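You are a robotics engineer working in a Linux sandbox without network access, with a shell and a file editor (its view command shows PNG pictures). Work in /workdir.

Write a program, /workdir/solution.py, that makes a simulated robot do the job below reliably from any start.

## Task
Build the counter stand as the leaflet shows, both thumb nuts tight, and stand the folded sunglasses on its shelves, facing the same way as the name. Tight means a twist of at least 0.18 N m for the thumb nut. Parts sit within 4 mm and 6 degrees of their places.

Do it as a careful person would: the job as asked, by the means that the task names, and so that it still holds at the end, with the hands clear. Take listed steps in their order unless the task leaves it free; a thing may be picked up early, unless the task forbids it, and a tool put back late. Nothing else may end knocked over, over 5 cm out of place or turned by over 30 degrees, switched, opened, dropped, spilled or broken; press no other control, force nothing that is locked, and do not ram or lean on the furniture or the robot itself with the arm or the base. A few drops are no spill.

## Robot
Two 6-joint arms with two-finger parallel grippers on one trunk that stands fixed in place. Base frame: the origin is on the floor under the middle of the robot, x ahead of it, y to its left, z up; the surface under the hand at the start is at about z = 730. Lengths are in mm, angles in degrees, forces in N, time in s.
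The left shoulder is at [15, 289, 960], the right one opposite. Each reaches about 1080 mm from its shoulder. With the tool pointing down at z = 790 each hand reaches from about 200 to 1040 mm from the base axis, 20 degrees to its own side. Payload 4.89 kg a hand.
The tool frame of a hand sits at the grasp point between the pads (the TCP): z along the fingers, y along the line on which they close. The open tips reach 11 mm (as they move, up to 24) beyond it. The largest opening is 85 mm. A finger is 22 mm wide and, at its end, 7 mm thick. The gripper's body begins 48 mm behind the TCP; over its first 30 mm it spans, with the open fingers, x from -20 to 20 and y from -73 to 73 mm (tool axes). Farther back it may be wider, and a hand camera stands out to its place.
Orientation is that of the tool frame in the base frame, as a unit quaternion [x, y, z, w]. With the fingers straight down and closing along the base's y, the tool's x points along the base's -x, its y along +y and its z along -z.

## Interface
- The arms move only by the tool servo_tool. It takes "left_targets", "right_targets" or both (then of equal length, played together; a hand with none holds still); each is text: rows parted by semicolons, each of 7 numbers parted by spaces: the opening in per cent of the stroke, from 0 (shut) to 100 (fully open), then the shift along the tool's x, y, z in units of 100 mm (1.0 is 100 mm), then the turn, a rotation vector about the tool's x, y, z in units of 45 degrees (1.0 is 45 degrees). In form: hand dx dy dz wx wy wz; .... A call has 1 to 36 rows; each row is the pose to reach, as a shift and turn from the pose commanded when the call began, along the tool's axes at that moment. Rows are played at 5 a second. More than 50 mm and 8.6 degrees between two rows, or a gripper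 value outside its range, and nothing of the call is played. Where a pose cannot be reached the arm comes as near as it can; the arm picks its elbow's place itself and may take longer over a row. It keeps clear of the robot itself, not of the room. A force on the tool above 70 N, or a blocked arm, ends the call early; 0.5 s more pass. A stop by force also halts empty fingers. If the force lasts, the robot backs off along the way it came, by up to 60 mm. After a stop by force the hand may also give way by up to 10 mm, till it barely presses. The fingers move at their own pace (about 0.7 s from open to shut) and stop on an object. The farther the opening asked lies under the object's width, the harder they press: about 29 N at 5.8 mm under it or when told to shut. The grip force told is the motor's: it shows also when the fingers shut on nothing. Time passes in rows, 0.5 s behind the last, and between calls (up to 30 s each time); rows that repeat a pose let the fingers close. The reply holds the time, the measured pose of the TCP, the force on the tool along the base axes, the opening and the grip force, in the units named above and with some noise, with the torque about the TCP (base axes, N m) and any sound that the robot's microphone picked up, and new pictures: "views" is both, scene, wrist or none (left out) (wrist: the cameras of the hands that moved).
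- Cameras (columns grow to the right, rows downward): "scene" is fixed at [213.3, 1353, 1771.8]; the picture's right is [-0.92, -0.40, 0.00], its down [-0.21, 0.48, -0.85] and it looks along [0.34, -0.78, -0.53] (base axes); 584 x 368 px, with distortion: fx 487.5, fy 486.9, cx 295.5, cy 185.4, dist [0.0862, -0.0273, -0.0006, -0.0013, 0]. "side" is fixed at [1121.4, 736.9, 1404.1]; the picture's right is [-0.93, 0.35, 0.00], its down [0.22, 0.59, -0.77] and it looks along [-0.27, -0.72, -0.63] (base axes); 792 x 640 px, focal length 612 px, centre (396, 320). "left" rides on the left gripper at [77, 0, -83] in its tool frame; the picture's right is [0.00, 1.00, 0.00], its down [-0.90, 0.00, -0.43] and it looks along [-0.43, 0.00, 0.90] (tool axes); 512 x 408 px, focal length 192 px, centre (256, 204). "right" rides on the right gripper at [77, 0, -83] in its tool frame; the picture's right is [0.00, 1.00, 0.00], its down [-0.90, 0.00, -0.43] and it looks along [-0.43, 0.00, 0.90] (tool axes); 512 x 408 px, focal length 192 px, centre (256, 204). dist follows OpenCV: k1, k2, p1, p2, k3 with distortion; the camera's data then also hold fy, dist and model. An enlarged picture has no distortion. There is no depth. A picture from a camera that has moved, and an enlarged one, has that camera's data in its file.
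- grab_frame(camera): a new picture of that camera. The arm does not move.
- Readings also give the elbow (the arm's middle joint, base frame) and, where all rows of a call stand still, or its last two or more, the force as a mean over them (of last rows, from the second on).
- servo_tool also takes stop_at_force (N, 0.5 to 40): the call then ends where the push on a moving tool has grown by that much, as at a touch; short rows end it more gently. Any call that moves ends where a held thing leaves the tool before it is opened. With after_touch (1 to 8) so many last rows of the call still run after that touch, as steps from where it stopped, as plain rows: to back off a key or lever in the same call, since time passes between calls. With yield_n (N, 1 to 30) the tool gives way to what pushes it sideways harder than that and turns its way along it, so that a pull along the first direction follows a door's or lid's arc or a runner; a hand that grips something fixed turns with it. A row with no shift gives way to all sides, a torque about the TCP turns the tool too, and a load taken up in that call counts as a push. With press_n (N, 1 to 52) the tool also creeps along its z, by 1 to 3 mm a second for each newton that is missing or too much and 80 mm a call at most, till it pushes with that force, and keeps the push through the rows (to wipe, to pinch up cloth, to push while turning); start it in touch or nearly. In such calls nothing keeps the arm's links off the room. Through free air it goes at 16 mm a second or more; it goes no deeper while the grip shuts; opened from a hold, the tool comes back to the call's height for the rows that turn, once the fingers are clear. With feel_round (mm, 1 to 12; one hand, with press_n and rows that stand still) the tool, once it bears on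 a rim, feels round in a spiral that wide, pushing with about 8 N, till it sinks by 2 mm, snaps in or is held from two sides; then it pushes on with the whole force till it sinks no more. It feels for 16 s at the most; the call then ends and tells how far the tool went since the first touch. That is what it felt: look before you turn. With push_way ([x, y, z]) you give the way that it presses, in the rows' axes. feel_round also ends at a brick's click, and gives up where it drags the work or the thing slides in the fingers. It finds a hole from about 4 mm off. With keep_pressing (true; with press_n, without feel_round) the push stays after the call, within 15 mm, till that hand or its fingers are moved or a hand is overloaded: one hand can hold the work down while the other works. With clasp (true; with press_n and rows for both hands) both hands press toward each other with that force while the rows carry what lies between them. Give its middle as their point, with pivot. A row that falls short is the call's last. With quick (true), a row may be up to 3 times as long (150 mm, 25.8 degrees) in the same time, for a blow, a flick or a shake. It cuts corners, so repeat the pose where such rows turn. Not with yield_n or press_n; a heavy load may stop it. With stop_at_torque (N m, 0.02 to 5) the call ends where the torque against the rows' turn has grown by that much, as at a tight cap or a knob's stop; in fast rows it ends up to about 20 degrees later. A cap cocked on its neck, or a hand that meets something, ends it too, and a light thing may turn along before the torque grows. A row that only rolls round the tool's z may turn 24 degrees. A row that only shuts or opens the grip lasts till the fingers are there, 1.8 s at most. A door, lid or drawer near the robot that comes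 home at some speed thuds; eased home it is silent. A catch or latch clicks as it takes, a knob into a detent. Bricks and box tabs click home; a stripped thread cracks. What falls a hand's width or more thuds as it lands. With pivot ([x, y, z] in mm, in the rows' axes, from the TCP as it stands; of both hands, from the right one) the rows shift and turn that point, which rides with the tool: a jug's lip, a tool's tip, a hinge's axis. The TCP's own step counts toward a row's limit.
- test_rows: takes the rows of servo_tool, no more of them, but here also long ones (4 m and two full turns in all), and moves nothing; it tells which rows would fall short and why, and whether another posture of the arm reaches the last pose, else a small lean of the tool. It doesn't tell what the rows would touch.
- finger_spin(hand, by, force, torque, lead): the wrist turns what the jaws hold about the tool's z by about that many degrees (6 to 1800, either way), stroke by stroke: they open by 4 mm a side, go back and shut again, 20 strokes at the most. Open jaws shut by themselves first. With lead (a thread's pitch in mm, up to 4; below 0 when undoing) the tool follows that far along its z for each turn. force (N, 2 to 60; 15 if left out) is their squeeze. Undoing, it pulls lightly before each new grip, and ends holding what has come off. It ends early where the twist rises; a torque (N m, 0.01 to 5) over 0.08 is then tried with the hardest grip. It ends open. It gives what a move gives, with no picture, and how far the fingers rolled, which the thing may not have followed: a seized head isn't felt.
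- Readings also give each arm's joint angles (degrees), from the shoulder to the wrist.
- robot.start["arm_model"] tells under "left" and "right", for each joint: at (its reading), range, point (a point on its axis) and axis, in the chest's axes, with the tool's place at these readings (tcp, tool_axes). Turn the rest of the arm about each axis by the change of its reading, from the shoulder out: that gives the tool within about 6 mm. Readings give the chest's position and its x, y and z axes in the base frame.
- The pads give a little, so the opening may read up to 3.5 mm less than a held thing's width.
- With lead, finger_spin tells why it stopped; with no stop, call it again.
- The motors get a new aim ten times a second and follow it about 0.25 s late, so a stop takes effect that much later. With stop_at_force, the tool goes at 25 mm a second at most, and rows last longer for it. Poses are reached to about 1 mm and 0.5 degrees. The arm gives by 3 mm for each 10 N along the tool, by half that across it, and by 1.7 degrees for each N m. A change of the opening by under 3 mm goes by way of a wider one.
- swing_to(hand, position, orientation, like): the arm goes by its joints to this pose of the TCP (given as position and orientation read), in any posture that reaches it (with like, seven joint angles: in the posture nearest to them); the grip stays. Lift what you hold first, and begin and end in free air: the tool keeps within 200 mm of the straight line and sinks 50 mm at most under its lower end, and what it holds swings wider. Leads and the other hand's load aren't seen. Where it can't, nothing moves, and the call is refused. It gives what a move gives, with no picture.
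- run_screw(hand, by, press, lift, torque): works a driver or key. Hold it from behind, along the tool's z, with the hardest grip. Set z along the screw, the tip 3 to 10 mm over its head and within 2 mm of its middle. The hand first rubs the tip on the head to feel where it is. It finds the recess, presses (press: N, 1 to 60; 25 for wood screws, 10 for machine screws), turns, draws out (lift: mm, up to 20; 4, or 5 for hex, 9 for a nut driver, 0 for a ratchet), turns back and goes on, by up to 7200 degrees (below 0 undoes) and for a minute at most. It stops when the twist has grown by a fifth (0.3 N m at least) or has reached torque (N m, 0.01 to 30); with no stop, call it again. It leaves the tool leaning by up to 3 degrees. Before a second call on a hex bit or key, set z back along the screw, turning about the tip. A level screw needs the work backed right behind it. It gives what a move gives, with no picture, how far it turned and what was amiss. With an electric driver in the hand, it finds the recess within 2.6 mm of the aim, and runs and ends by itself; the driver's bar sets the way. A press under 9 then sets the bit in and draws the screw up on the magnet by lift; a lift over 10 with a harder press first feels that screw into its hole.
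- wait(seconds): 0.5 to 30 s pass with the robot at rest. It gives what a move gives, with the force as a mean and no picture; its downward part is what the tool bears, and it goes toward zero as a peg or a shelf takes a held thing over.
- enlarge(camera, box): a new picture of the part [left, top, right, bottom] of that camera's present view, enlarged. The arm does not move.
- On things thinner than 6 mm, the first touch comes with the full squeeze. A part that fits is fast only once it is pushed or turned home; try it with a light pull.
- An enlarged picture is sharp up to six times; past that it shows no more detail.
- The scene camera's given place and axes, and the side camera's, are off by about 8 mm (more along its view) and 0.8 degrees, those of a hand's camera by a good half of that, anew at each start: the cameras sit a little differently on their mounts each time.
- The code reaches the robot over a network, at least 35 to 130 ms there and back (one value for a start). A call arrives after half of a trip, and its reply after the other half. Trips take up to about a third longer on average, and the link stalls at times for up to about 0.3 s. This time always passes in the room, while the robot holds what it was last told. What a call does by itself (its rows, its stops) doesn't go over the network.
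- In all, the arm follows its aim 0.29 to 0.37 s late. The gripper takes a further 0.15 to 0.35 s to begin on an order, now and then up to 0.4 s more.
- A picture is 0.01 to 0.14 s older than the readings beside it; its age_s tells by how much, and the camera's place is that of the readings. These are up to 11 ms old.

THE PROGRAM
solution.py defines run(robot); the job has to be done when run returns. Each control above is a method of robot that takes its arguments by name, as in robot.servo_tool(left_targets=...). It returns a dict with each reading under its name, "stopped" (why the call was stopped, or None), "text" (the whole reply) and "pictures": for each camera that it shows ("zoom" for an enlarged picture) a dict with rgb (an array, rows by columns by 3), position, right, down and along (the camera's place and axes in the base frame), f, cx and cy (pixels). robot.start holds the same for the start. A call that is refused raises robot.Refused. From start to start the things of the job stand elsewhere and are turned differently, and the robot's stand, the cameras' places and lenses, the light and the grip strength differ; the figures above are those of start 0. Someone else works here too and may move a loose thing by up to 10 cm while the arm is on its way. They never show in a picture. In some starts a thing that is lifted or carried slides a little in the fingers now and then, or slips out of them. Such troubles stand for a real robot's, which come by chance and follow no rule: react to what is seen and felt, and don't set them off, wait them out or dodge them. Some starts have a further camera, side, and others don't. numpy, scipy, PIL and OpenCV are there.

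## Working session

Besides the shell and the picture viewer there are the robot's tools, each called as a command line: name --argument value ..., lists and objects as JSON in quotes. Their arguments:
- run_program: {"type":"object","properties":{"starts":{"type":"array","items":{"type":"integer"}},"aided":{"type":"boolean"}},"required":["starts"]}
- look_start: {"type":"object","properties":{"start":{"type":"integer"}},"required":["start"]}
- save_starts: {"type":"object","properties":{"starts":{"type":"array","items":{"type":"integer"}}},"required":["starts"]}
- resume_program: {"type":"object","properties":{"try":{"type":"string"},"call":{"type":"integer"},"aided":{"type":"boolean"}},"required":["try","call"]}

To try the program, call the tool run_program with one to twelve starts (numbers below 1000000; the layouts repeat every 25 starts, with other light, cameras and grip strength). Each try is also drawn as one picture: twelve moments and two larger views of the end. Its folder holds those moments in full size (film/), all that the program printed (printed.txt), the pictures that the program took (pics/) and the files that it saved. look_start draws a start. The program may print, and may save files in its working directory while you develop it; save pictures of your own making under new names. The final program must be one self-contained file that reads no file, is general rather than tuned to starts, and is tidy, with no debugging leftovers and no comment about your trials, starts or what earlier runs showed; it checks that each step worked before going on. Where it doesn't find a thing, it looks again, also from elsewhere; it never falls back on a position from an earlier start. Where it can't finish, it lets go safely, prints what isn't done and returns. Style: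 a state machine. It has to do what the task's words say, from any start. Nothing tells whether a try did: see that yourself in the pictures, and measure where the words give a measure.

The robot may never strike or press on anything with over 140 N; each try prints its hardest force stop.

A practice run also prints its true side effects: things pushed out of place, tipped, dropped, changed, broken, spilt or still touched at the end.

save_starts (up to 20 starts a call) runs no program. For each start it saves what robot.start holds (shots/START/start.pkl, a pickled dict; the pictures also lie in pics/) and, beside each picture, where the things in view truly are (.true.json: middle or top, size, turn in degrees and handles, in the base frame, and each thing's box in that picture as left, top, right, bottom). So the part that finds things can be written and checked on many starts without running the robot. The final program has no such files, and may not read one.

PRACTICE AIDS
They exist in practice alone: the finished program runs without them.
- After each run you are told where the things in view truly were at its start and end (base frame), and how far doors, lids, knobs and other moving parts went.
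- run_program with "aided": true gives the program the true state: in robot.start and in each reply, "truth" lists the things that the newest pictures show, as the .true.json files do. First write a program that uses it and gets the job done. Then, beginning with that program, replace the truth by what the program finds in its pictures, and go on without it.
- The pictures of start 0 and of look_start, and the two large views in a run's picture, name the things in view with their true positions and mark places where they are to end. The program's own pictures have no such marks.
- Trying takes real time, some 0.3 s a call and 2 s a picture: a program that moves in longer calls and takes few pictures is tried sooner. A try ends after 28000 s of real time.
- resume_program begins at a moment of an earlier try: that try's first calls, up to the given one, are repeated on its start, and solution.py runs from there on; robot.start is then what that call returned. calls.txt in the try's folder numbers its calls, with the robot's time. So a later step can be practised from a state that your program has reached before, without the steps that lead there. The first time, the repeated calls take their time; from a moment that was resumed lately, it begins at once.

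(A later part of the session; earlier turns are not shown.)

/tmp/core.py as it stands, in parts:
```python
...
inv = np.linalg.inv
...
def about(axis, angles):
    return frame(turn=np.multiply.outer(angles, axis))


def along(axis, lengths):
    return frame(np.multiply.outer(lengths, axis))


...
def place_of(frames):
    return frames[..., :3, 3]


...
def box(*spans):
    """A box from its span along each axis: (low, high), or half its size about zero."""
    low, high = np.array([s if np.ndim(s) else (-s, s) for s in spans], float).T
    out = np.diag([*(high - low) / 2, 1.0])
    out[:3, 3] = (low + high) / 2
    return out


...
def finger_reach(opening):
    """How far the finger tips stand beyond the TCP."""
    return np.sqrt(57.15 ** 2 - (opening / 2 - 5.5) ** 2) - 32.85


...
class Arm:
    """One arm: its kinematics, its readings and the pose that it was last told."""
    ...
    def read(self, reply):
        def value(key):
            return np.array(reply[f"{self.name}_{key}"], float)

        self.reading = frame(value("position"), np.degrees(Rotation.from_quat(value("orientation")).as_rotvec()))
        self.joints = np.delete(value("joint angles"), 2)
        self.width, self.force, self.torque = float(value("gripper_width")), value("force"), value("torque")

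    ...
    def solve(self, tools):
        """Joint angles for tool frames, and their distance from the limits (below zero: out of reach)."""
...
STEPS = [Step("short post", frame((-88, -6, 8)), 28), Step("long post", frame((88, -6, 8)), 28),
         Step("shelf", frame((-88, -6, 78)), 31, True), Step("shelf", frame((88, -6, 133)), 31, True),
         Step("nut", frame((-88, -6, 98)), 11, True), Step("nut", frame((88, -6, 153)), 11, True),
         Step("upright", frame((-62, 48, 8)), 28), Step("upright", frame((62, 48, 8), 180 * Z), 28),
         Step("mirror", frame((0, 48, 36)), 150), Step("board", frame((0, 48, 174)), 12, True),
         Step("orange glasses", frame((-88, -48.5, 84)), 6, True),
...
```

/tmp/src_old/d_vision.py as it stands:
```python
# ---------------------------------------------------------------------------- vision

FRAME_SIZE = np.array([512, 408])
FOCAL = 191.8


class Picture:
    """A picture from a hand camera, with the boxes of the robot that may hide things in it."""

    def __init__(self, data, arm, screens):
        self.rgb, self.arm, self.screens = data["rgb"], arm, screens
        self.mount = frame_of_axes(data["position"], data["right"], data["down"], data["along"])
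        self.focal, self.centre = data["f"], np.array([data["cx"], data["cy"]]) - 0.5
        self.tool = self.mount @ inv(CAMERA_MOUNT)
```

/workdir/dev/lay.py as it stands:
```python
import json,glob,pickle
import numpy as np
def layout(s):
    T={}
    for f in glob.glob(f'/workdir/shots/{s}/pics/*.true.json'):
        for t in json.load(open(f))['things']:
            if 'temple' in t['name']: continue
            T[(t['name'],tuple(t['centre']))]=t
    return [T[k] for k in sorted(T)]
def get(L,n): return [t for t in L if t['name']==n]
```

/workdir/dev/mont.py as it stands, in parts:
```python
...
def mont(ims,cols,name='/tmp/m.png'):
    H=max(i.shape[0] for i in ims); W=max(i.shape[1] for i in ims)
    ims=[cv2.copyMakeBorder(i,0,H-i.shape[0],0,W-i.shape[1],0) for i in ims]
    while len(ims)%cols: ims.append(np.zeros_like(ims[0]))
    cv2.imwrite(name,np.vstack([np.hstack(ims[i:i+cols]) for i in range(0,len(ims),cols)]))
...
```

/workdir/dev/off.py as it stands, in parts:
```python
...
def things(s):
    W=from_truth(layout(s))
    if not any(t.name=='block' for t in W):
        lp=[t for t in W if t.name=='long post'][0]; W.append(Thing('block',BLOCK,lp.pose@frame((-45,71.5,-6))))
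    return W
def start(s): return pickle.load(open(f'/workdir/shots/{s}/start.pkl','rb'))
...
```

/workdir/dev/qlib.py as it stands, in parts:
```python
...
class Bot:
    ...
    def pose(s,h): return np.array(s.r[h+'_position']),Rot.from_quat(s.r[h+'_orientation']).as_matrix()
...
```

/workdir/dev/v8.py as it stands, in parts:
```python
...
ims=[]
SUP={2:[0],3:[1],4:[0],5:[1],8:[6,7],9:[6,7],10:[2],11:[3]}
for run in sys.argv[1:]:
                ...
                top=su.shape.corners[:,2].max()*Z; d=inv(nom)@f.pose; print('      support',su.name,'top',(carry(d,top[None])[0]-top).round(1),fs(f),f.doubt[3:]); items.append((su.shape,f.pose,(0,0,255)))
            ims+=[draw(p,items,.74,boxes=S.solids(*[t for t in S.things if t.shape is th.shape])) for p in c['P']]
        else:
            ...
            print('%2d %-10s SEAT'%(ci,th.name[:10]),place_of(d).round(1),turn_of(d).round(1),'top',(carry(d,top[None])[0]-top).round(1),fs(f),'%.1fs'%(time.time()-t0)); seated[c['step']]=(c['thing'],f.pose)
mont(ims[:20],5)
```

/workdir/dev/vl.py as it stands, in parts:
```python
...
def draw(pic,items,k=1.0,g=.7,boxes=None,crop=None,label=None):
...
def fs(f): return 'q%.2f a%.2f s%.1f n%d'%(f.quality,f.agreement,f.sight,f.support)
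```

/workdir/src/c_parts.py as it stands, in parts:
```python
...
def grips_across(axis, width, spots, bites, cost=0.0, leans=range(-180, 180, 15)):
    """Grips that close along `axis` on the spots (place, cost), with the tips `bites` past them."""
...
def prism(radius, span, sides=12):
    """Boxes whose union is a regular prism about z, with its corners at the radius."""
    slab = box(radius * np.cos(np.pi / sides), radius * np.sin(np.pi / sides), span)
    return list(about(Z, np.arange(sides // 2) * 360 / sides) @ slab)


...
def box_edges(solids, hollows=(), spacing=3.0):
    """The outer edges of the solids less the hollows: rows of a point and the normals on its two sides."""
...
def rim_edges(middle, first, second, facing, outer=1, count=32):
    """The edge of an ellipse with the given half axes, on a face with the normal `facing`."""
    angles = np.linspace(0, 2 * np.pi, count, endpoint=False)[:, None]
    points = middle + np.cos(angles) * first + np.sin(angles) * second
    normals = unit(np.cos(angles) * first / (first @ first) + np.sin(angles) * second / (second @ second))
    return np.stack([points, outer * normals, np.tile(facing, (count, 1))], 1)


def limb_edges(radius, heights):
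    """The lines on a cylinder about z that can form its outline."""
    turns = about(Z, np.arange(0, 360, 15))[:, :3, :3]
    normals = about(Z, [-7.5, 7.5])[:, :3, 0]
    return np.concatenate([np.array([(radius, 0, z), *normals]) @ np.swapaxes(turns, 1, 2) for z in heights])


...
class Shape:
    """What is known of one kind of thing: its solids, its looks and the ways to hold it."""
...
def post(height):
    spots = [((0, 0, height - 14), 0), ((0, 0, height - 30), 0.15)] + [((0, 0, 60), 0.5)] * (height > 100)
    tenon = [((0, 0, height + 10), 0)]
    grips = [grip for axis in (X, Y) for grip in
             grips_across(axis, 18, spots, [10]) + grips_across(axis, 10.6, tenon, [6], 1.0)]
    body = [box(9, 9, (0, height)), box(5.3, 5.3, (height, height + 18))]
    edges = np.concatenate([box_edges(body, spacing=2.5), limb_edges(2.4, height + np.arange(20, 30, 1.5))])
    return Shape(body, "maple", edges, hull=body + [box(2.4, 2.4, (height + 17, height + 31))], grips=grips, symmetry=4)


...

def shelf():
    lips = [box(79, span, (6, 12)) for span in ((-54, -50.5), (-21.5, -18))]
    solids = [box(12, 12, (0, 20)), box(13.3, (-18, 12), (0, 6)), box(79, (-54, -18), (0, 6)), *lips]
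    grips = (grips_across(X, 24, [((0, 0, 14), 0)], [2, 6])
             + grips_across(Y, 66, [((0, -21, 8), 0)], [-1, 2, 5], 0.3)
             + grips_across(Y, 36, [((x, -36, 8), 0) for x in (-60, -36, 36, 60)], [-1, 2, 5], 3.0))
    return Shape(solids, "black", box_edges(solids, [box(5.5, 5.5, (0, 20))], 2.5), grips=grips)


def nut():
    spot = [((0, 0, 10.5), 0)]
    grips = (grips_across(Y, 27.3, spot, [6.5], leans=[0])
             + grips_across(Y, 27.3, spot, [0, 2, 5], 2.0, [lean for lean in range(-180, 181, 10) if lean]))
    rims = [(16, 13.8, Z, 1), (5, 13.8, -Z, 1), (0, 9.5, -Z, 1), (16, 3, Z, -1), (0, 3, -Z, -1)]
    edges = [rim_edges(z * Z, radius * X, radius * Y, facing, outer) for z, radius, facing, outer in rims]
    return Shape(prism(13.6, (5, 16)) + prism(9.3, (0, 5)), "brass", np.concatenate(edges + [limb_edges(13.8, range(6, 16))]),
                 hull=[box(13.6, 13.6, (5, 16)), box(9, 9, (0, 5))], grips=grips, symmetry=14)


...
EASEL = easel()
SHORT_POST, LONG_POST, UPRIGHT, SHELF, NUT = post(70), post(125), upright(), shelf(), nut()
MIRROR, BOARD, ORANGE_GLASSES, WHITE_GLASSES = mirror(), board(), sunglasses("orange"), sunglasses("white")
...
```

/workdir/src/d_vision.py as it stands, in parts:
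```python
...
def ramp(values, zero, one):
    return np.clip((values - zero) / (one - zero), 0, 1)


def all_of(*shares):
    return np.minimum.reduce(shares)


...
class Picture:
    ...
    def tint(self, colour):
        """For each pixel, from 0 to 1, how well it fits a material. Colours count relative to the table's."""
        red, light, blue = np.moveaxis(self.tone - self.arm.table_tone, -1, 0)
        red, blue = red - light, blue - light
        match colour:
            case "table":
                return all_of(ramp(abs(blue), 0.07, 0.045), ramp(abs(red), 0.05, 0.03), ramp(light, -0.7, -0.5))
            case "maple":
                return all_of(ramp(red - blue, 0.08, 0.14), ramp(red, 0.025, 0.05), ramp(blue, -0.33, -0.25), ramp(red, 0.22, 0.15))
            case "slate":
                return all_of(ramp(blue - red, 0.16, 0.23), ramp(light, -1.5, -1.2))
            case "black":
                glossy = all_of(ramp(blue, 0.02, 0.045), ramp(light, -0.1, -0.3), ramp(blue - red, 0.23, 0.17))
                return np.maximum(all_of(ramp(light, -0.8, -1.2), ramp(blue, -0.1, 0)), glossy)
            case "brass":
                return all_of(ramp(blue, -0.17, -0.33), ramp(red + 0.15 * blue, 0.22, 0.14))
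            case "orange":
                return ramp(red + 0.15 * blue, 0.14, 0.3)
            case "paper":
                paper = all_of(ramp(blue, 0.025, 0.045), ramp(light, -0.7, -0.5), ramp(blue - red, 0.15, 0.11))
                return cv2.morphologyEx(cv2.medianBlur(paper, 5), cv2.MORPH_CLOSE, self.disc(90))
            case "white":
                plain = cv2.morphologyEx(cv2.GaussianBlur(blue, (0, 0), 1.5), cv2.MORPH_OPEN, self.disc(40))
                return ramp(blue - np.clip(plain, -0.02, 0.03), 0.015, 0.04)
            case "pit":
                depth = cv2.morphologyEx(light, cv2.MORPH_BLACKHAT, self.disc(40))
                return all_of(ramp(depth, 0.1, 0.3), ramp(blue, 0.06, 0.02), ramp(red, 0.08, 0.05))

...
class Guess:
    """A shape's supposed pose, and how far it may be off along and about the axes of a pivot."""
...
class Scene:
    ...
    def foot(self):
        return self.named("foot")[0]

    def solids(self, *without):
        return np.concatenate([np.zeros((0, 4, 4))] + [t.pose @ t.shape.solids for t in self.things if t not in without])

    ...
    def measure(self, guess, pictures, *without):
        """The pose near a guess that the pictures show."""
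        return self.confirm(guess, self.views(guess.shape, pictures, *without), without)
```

View /tmp/m.png

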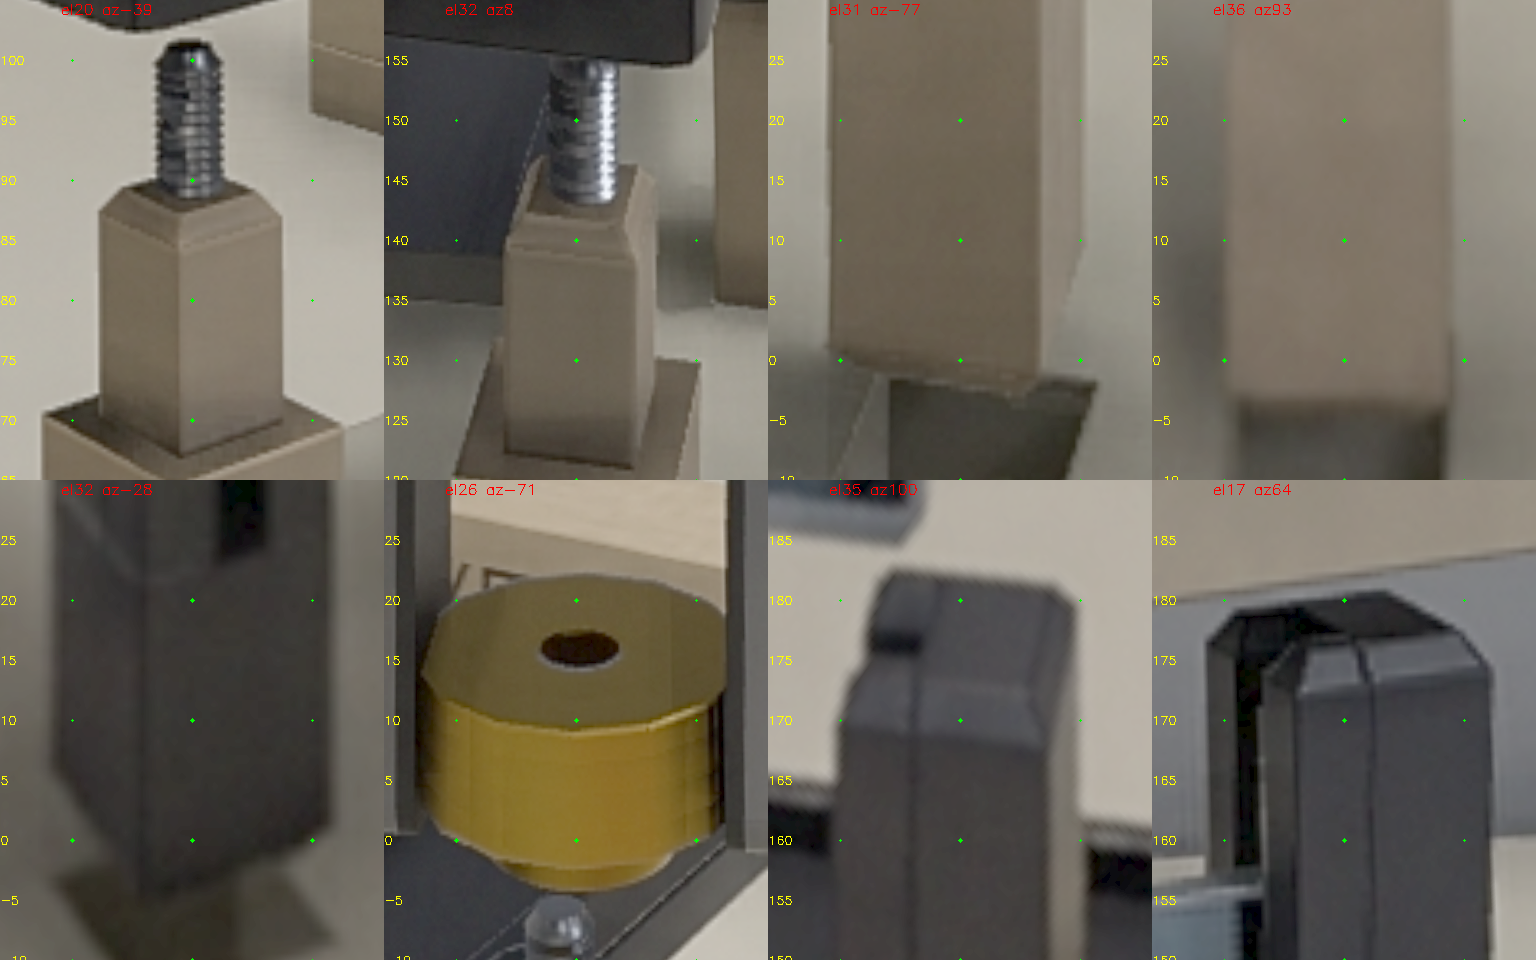

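```bash
cd /workdir; python3 - <<'EOF'
s=open('src/c_parts.py').read()
a=s.index("    body = [box(9, 9, (0, height)), box(5.3"); b=s.index("def shelf():")
s=s[:a]+'''    body = [box(7, 7, (0, 3)), box(9, 9, (3, height)), box(5.5, 5.5, (height, height + 16.3)),
            box(3.8, 3.8, (height + 16.3, height + 19))]
    edges = np.concatenate([box_edges(body, spacing=2.5), limb_edges(2.85, height + np.arange(21, 30, 1.5))])
    hull = [box(9, 9, (0, height)), box(5.3, 5.3, (height, height + 18)), box(2.8, 2.8, (height + 17, height + 31))]
    return Shape(body, "maple", edges, hull=hull, grips=grips, symmetry=4)


def stud():
    """The end of a post, in the frame of the nut that is tight on it."""
    edges = np.concatenate([limb_edges(2.85, np.arange(1, 9.5, 0.4)), rim_edges(11 * Z, 2.1 * X, 2.1 * Y, Z, count=16)])
    return Shape(prism(2.6, (0, 9)) + prism(1.9, (9, 11)), None, edges)


def upright():
    spots = [((0, 0, 162), 0), ((0, 0, 140), 0.2), ((0, 0, 105), 0.6)]
    body = [box(7, 7, (0, 3)), box(9, 9, (3, 175)), box(7, 7, (175, 178))]
    return Shape(body, "black", box_edges(body, [box((2.5, 9), 2.6, (28, 175))]), hull=[box(9, 9, (0, 178))],
                 grips=grips_across(Y, 18, spots, [10]) + grips_across(X, 18, spots, [10], 0.1))


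'''+s[b:]
s=s.replace("box(5.5, 5.5, (0, 20))","box(6.2, 6.2, (0, 20))")
s=s.replace("rims = [(16, 13.8, Z, 1), (5, 13.8, -Z, 1), (0, 9.5, -Z, 1), (16, 3, Z, -1), (0, 3, -Z, -1)]","rims = [(16, 13.7, Z, 1), (4.5, 13.7, -Z, 1), (0, 8.3, -Z, 1), (16, 3.2, Z, -1), (0, 3.2, -Z, -1)]")
s=s.replace("prism(13.6, (5, 16)) + prism(9.3, (0, 5))","prism(13.5, (4.5, 16)) + prism(8, (0, 4.5))").replace("limb_edges(13.8,","limb_edges(13.7,")
s=s.replace("SHORT_POST, LONG_POST, UPRIGHT, SHELF, NUT = post(70), post(125), upright(), shelf(), nut()","SHORT_POST, LONG_POST, STUD, UPRIGHT, SHELF, NUT = post(70), post(125), stud(), upright(), shelf(), nut()")
open('src/c_parts.py','w').write(s)
s=open('src/d_vision.py').read()
s=s.replace('''                return all_of(ramp(blue, -0.17, -0.33), ramp(red + 0.15 * blue, 0.22, 0.14))
''','''                glaring = all_of(ramp(light, 0.2, 0.3), ramp(blue, -0.04, -0.09), ramp(red, 0.04, 0.02))
                return np.maximum(all_of(ramp(blue, -0.17, -0.33), ramp(red + 0.15 * blue, 0.22, 0.14)), glaring)
''')
open('src/d_vision.py','w').write(s)
EOF
cd dev; python3 - <<'EOF'
s=open('v8.py').read()
s=s.replace("SUP={2:[0],3:[1],4:[0],5:[1],","SUP={2:[0],3:[1],4:[2],5:[3],")
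s=s.replace("            ims+=[draw","""            if th.shape is NUT:
                p0=f.pose@along(Z,20); g=Guess(STUD,p0,p0,np.array([1.2,1.2,.3,0,0,0])); nom=foot@st.seat
                for pics in (c['P'][:1],c['P'][1:],c['P']):
                    f=S.measure(g,pics); print('      stud',place_of(inv(nom)@f.pose),'from shelf',place_of(inv(nom)@p0),fs(f),f.doubt[:2])
                items=[items[0],(STUD,f.pose,(0,0,255))]
                ims+=[draw(p,items,1.2,boxes=S.solids(th)) for p in c['P']]
            if 0: ims+=[draw""").replace("mont(ims[:20],5)","mont(ims[:6],3)")
open('v8.py','w').write(s)
EOF
python3 v8.py 010_start2 010_start6 010_start0 | cut -c1-175
```

```text
import 1.5
 3 short post held [ 2.3 -0.6 -2.5] [-0.7 -1.7  0. ] q0.79 a0.68 s1.6 n202 [0.53 0.49 0.44] | own [ 0.5 -0.1] -0.6 a0.71 [1.  1.  0.8]
 4 short post SEAT [-0.3  0.1  2.6] [-1.1  2.7  0.3] top [4.5 2.  2.5] q0.81 a0.76 s1.4 n181 0.9s
 6 long post  held [ 1.9 -0.3 -0.6] [-0.1 -0.4 -0.5] q0.90 a0.60 s1.6 n289 [0.53 0.4  0.21] | own [-0.4 -2.1] 1.0 a0.69 [1.  0.9 0.4]
 7 long post  SEAT [ 0.2 -0.1  1.2] [-0.5 -0.1  1. ] top [-0.2  1.4  1.2] q0.94 a0.70 s1.3 n236 0.8s
 9 shelf      held [ 0.6 -0.2 -0.6] [ 0.1 -0.4 -0.2] q0.87 a0.62 s1.2 n426 [0.17 0.13 0.19] | own [-0.6  1. ] -0.6 a0.83 [0.2 0.4 0.3]
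      support short post top [-0.4  0.4  2.3] q0.85 a0.76 s1.1 n149 [0.44 0.35 0.9 ]
10 shelf      SEAT [-0.5 -0.5  1. ] [2.6 0.1 0. ] top [-0.5 -1.5  1. ] q0.88 a0.80 s2.1 n657 0.9s
12 shelf      held [ 1.1 -1.  -0.6] [-0.3 -0.6 -0.5] q0.88 a0.54 s1.9 n517 [0.12 0.1  0.12] | own [ 0.9 -0.1] -0.7 a0.53 [0.1 0.2 0.2]
      support long post top [0.6 0.2 0.7] q0.76 a0.74 s1.0 n195 [0.17 0.27 0.74]
13 shelf      SEAT [ 0.1 -2.8  0.4] [ 3.4 -0.3  0.2] top [ 0.  -4.   0.4] q0.85 a0.64 s2.0 n602 1.0s
15 nut        held [ 0.4 -0.1 -0.3] [ 0.  -0.5  0. ] q0.87 a0.33 s1.9 n105 [0.24 0.14 0.96] | own [-5.4 -1.9] -0.7 a0.49 [1.6 1.9 3.1]
      support shelf top [-0.1 -2.3  0.9] q0.88 a0.79 s1.3 n341 [0.24 0.24 0.19]
      stud [-0.02 -2.73  0.84] from shelf [-0.13 -2.29  0.86] q1.00 a0.20 s0.2 n6 [1.15 0.41]
      stud [-0.37 -1.29  0.87] from shelf [-0.13 -2.29  0.86] q0.87 a0.24 s1.0 n49 [0.63 0.43]
      stud [-0.49 -1.44  0.85] from shelf [-0.13 -2.29  0.86] q0.71 a0.22 s1.1 n55 [0.62 0.42]
16 nut        SEAT [0.7 0.4 1.2] [-0.5 -0.7  0.2] top [0.5 0.5 1.2] q0.91 a0.29 s2.2 n144 0.8s
18 nut        held [-1.5 -0.6  0.3] [ 0.2 -0.9 -0. ] q0.84 a0.45 s1.2 n74 [0.36 0.39 1.56] | own [-1.4  0.2] -1.0 a0.48 [0.8 1.  1.7]
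      support shelf top [ 1.7 -2.4  1.6] q0.90 a0.77 s1.4 n398 [0.21 0.12 0.13]
      stud [ 1.84 -2.46  1.62] from shelf [ 1.73 -2.37  1.62] q0.84 a0.21 s0.4 n15 [0.81 0.91]
      stud [ 1.06 -1.81  1.65] from shelf [ 1.73 -2.37  1.62] q1.00 a0.27 s0.7 n35 [0.7  0.98]
      stud [ 1.05 -1.82  1.65] from shelf [ 1.73 -2.37  1.62] q0.98 a0.26 s1.1 n46 [0.19 0.25]
19 nut        SEAT [-0.2 -2.5  1.7] [ 0.3 -0.   0. ] top [-0.2 -2.6  1.7] q0.75 a-0.43 s2.2 n145 0.9s
21 upright    held [ 0.6 -0.2 -0.5] [-0.5  0.1 -0. ] q0.95 a0.66 s1.8 n294 [0.31 0.25 0.18] | own [1.3 2.4] -0.1 a0.82 [1.2 1.  0.5]
22 upright    SEAT [-0.   0.  -0.1] [-0.1  0.1  0.3] top [ 0.4  0.2 -0.1] q0.94 a0.68 s1.6 n264 0.9s
24 upright    held [-0.5 -0.2  0. ] [ 0.2 -0.2  0.1] q0.93 a0.60 s1.6 n322 [0.34 0.33 0.22] | own [ 1.4 -0.4] -3.1 a0.76 [1.2 1.1 0.4]
25 upright    SEAT [-0.1 -0.2  0.1] [-0.2 -0.4  0.1] top [-1.3  0.5  0.1] q0.95 a0.61 s1.5 n284 0.8s
27 mirror     held [ 2.1 -0.3 -0.4] [-0.4 -0.  -0.1] q0.77 a0.26 s1.7 n251 [0.21 0.21 0.18] | own [0.4 0.2] -0.4 a0.66 [0.6 0.7 0.3]
      support upright top [-0.1 -0.3 -0.1] q0.97 a0.57 s0.4 n112 [0.18 0.21 0.96]
      support upright top [ 0.5 -0.1 -0. ] q0.90 a0.41 s0.6 n115 [0.19 0.19 1.  ]
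28 mirror     SEAT [ 0.  -0.9 -0.1] [-0.8 -0.1  0.2] top [-0.2  0.8 -0.1] q0.95 a0.26 s1.0 n131 0.8s
30 board      held [-0.2 -0.4 -0.7] [-0.2  0.2 -0.2] q0.88 a0.33 s1.4 n219 [0.16 0.15 0.1 ] | own [-0.3  0.4] -0.1 a0.50 [0.2 0.4 0.2]
      support upright top [-0.6 -0.9  0. ] q0.98 a0.42 s0.6 n131 [0.55 0.29 1.02]
      support upright top [0.4 1.  0.1] q0.89 a0.49 s0.6 n110 [0.57 0.16 0.74]
31 board      SEAT [1.8 1.6 0.6] [-0.9 -0.   0.2] top [1.8 2.1 0.6] q0.95 a0.52 s1.7 n267 0.9s
33 orange gla held [ 0.3 -0.9 -0.1] [ 0.2 -0.3  0.7] q0.82 a0.45 s1.5 n356 [0.29 0.31 0.22] | own [-0.8 -1.6] 0.8 a0.43 [0.8 1.2 0.5]
      support shelf top [-0.1 -1.8  1.1] q0.82 a0.49 s0.8 n249 [0.52 0.26 0.11]
34 orange gla SEAT [ 1.7 -2.4 -0.3] [ 0.6  1.  -0.5] top [ 2.4 -2.8 -0.3] q0.83 a0.41 s1.5 n371 0.8s
37 white glas held [-0.2 -0.6 -1. ] [-0.4  0.7  0.5] q0.67 a0.27 s1.2 n339 [0.2  0.27 0.23] | own [ 0.3 -1.1] -0.8 a0.08 [1.  1.7 3.1]
      support shelf top [-0.4 -2.6  1.3] q0.78 a0.56 s0.7 n253 [0.25 0.22 0.28]
38 white glas SEAT [-0.9  2.7 -0.9] [ 2.7 -0.1  1.9] top [-1.   0.7 -0.9] q0.77 a0.38 s1.7 n487 0.9s
 3 short post held [-2.3 -0.5  4.4] [-0.2  1.5  0. ] q0.86 a0.71 s1.6 n213 [0.54 0.45 0.49] | own [0.6 4.8] -2.2 a0.78 [1.3 1.4 1. ]
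 4 short post SEAT [-0.2  0.   1.3] [0.4 0.3 0.1] top [ 0.4 -0.7  1.3] q0.91 a0.74 s1.3 n185 0.7s
 6 long post  held [-2.4  0.3  1.9] [-0.2  1.3  0.1] q0.74 a0.73 s1.6 n256 [0.54 0.44 0.22] | own [-2.1 -0.7] 0.6 a0.76 [0.9 1.  0.4]
 7 long post  SEAT [-0.1  0.7 -2.4] [-0.1  0.5 -0.8] top [ 1.2  0.8 -2.4] q0.81 a0.77 s1.3 n213 0.5s
 9 shelf      held [ 0.8 -0.1  0.1] [ 0.1  0.8 -0. ] q0.91 a0.75 s1.7 n493 [0.06 0.16 0.25] | own [0.6 0.4] 0.8 a0.83 [0.1 0.2 0.3]
      support short post top [-0.5 -0.1  1.2] q0.90 a0.54 s0.5 n86 [0.32 0.98 0.83]
10 shelf      SEAT [ 0.4 -1.2 -0.1] [2.7 0.9 0.1] top [ 0.7 -2.2 -0.2] q0.95 a0.75 s1.9 n574 0.6s
12 shelf      held [1.9 0.9 0.5] [-0.2 -4.7 -0.1] q0.93 a0.80 s1.8 n552 [0.14 0.25 0.39] | own [ 1.9 -0.1] -3.6 a0.82 [0.2 0.3 0.5]
      support long post top [-3.4  0.4 -2.6] q0.88 a0.80 s0.5 n111 [0.18 0.47 0.72]
13 shelf      SEAT [-0.5 -2.  -1.7] [ 2.5 -0.1  0.1] top [-0.5 -2.8 -1.7] q0.93 a0.73 s2.1 n635 0.6s
15 nut        held [-1.   0.2  1.4] [-0.1 -1.1 -0. ] q0.96 a0.47 s1.8 n125 [0.27 0.15 1.13] | own [-0.5  0.6] -1.1 a0.61 [0.6 0.9 1.4]
      support shelf top [-1.2 -1.5 -1.2] q0.91 a0.76 s1.5 n381 [0.35 0.15 0.09]
      stud [-0.41 -1.59 -1.26] from shelf [-1.18 -1.48 -1.23] q0.91 a0.24 s0.8 n31 [0.46 0.56]
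      stud [-0.84 -0.89 -1.17] from shelf [-1.18 -1.48 -1.23] q0.93 a0.26 s0.9 n47 [0.67 0.13]
      stud [-0.86 -0.87 -1.14] from shelf [-1.18 -1.48 -1.23] q0.91 a0.27 s1.6 n77 [0.23 0.13]
16 nut        SEAT [ 0.1 -1.4  3. ] [0.7 0.8 0. ] top [ 0.3 -1.6  3. ] q0.97 a0.41 s2.2 n146 0.7s
 3 short post held [ 1.  -0.8 -1.5] [-0.4  0.1  0.3] q0.93 a0.68 s1.7 n214 [0.15 0.14 0.24] | own [-0.9  0.2] 0.1 a0.72 [0.9 0.9 0.7]
 4 short post SEAT [0.3 0.4 0.9] [-0.1  0.4 -0.2] top [0.9 0.6 0.9] q0.93 a0.75 s1.5 n180 0.7s
 6 long post  held [ 0.9  0.6 -1.3] [-0.3  0.6  0.3] q0.95 a0.75 s1.5 n242 [0.14 0.21 0.14] | own [-0.6  0.1] 1.2 a0.81 [1.  0.9 0.5]
 7 long post  SEAT [-0.2  0.9  1.9] [-0.5  0.4 -1.5] top [1.  2.2 1.9] q0.87 a0.71 s1.4 n234 0.5s
```

View /tmp/m.png

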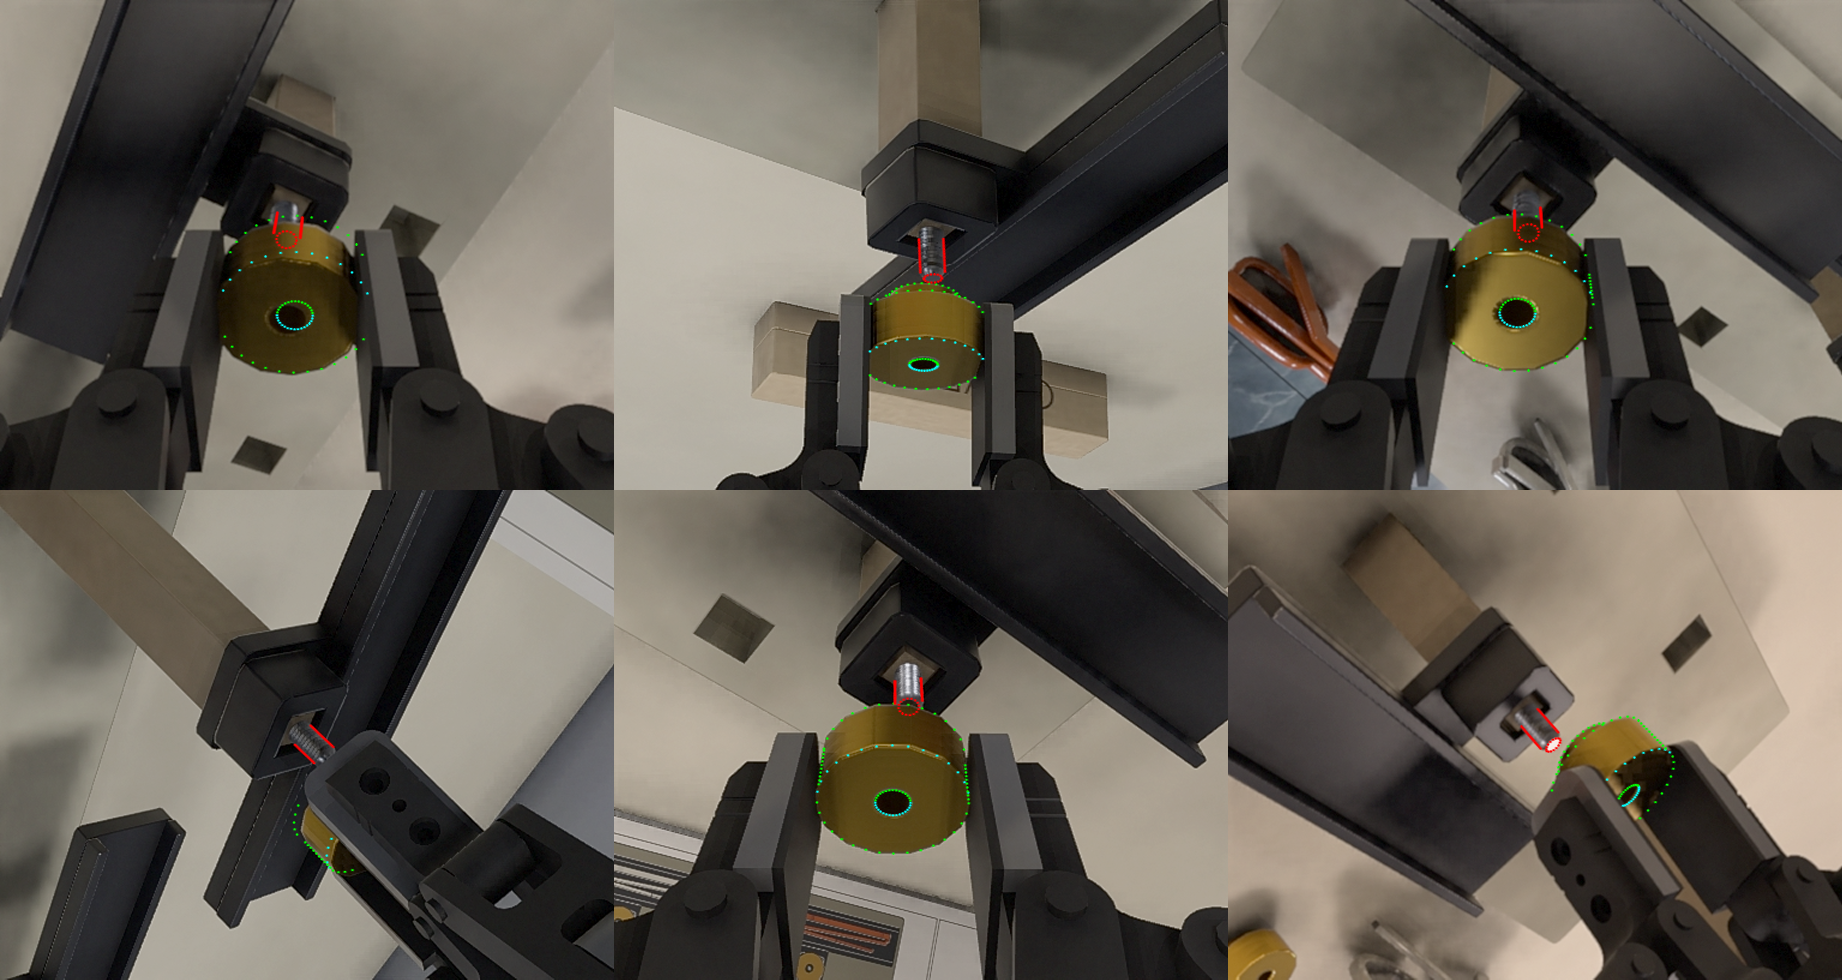

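```bash
cd /workdir; grep -n -B12 -A3 finger_spin runs/010_start2/calls.txt | head -40 | cut -c1-120; grep -A14 "nut " runs/010_start2/printed.txt | head -24 | cut -c1-260;  grep -A12 "nut " runs/010_start6/printed.txt | head -20 | cut -c1-260; grep -n -B6 -A1 finger_spin runs/010_start6/calls.txt | head -20 | cut -c1-120
cd dev; cat > t4.py <<'EOF'
from off import *
for s in range(25):
    W=things(s); st=start(s); arms=[Arm(n,st) for n in('left','right')]; foot=[t for t in W if t.name=='foot'][0].pose; out=[]
    for k in(4,5):
        seat=foot@STEPS[k].seat; best=[]
        for a in arms:
            for tilt in range(0,50,2):
                ok=np.ones(72,bool)
                for up in(0,32):
                    T=seat@along(Z,10.5+up)@about(Z,np.arange(0,360,5))@about(Y,180+tilt)@along(Z,6.5-finger_reach(27.3)); j,m=a.solve(T); ok&=j[:,2]>13
                if ok.sum()>=(72 if tilt==0 else 20): best.append((tilt,a.name[0],ok.sum()*5,int(j[:,2].max()))); break
        out.append(min(best))
    print(s,out,end=' ; ' if s%2==0 else '\n')
EOF
python3 t4.py | sed 's/np.int64//g'
```

```text
134-134 237.2 s servo_tool
135-135 238.4 s servo_tool
136-136 241.8 s servo_tool
137-137 246.2 s servo_tool
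138-138 247.2 s servo_tool
139-139 248.1 s servo_tool
140-140 249.0 s servo_tool
141-141 250.0 s servo_tool
142-142 250.1 s enlarge
143-143 250.2 s enlarge
144-144 251.6 s servo_tool
145-145 257.0 s servo_tool
146:146 325.7 s finger_spin
147:147 389.6 s finger_spin
148:148 416.0 s finger_spin
149-149 417.6 s servo_tool
150-150 419.3 s servo_tool
151-151 419.5 s enlarge
--
161-161 439.8 s servo_tool
162-162 445.4 s servo_tool
163-163 448.5 s servo_tool
164-164 452.4 s servo_tool
165-165 453.3 s servo_tool
166-166 454.2 s servo_tool
167-167 455.2 s servo_tool
168-168 456.1 s servo_tool
169-169 456.3 s enlarge
170-170 456.4 s enlarge
171-171 457.8 s servo_tool
172-172 475.1 s servo_tool
173:173 492.5 s finger_spin
174-174 494.0 s servo_tool
175-175 495.7 s servo_tool
176-176 495.9 s enlarge
t=219 nut right seat cost 0.4  spot (0, 0, 10.5) w 27.3 lean nan
    shut: w 26.0 F [0.2 0.7 0.3] grip 31.1 off [ 0.5 -0.   1. ]
    lifted: w 26.0 F [ 0.5  0.6 -0.8]
    hover: w 26.0
    hover truth-belief [-0.3 -0.1  0. ] yaw -10 tilt 1
      stop: stopped in row 1 (right hand): the force on the tool changed by as much as was asked; the commanded pose now lies on the row's line, as far along as t
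    lowered to 11.4 F [-1.1 -0.2  1. ] lat [-0.4 -0.9]
      stop: stopped in row 2 (right hand): it sank and bears again, or is held from two sides; the commanded pose is now the measured one
    felt to 6.1 lat [ 2.  -0.1] [-1.08, -0.17, 6.17]
    spin 69s h 2.8 w 39.2 ['fingers rolled: 1180.0', 'strokes: 7']
    spin 64s h 1.4 w 40.2 ['fingers rolled: 900.0', 'strokes: 6']
      stop: the twist at the wrist rose to the torque asked for
    spin 26s h 1.5 w 40.6 ['fingers rolled: 125.0', 'strokes: 3', 'stopped: the twist at the wrist rose to the torque asked for']
    SEATED truth-belief [-0.7 -0.3  0. ] yaw 56 tilt 1
t=419 nut right seat cost 0.9  spot (0, 0, 10.5) w 27.3 lean 0
    shut: w 26.2 F [ 0.6 -0.5 -0.3] grip 30.6 off [-1.3 -1.3 -1.1]
    lifted: w 26.2 F [-0.2  0.3  0. ]
    hover: w 26.2
    hover truth-belief [0.3 1.5 0.6] yaw 2 tilt 0
      stop: stopped in row 1 (right hand): the force on the tool changed by as much as was asked; the commanded pose now lies on the row's line, as far along as t
    lowered to 11.0 F [-0.7 -0.6  0.2] lat [0.6 0.5]
    felt to 10.7 lat [-1.1  1.5] [-0.54, -0.04, 7.45]
      stop: the grip shut on nothing
      SOUND ['heard: thud']
t=247 nut right seat cost 2.2  spot (0, 0, 10.5) w 27.3 lean 10
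    shut: w 27.8 F [-0.3  1.2  0.5] grip 25.4 off [ 0.1  1.  -0.8]
    lifted: w 27.8 F [ 0.  -0.5 -0.8]
    hover: w 27.8
    hover truth-belief [ 2.   0.1 -0.5] yaw 1 tilt 0
      stop: stopped in row 1 (right hand): the force on the tool changed by as much as was asked; the commanded pose now lies on the row's line, as far along as t
    lowered to 11.2 F [ 0.4 -0.3  0.7] lat [ 0.4 -0. ]
      stop: stopped in row 2 (right hand): it sank and bears again, or is held from two sides; the commanded pose is now the measured one
    felt to 5.8 lat [-3.2  2.3] [0.72, -0.12, 6.74]
      stop: the grip shut on nothing
    spin 55s h 12.7 w 0.0 ['fingers rolled: 621.0', 'strokes: 5', 'stopped: the grip shut on nothing']
    SEATED truth-belief [ 0.3 -3.4  4. ] yaw -102 tilt 2
solution.py:905: RuntimeWarning: invalid value encountered in arccos
--
t=353 nut right seat cost 0.4  spot (0, 0, 10.5) w 27.3 lean nan
    shut: w 26.0 F [ 0.2 -0.9  0.3] grip 25.9 off [ 1.3 -0.7  1.7]
    lifted: w 26.0 F [ 0.1  0.1 -0.4]
      stop: stopped in row 8 (right hand): the held thing left the tool; the commanded pose is now the measured one
Traceback (most recent call last):
  File "solution.py", line 873, in run
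145-145 285.2 s servo_tool
146-146 286.1 s servo_tool
147-147 286.2 s enlarge
148-148 286.2 s enlarge
149-149 287.7 s servo_tool
150-150 295.5 s servo_tool
151:151 350.1 s finger_spin
152-152 351.6 s servo_tool
import 1.5
0 [(0, 'r', (360), 63), (4, 'r', (125), 22)] ; 1 [(0, 'r', (360), 33), (6, 'l', (120), 25)]
2 [(0, 'r', (360), 46), (0, 'l', (360), 36)] ; 3 [(0, 'l', (360), 16), (0, 'r', (360), 49)]
4 [(0, 'r', (360), 66), (16, 'r', (100), 32)] ; 5 [(0, 'l', (360), 17), (0, 'r', (360), 50)]
6 [(4, 'r', (105), 20), (0, 'r', (360), 46)] ; 7 [(0, 'l', (360), 44), (0, 'r', (360), 43)]
8 [(0, 'l', (360), 35), (0, 'r', (360), 45)] ; 9 [(0, 'r', (360), 46), (0, 'l', (360), 13)]
10 [(0, 'l', (360), 55), (0, 'r', (360), 49)] ; 11 [(0, 'l', (360), 53), (0, 'r', (360), 50)]
12 [(0, 'l', (360), 49), (0, 'r', (360), 31)] ; 13 [(0, 'l', (360), 30), (0, 'r', (360), 45)]
14 [(0, 'r', (360), 52), (0, 'l', (360), 23)] ; 15 [(2, 'r', (170), 21), (0, 'r', (360), 24)]
16 [(0, 'l', (360), 50), (0, 'l', (360), 23)] ; 17 [(38, 'r', (105), 44), (0, 'r', (360), 42)]
18 [(0, 'r', (360), 14), (0, 'r', (360), 46)] ; 19 [(0, 'l', (360), 52), (0, 'r', (360), 43)]
20 [(0, 'l', (360), 40), (0, 'r', (360), 45)] ; 21 [(0, 'l', (360), 20), (0, 'r', (360), 45)]
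22 [(0, 'r', (360), 60), (0, 'r', (360), 32)] ; 23 [(0, 'r', (360), 45), (0, 'r', (360), 61)]
24 [(0, 'l', (360), 55), (0, 'r', (360), 49)] ; 
```

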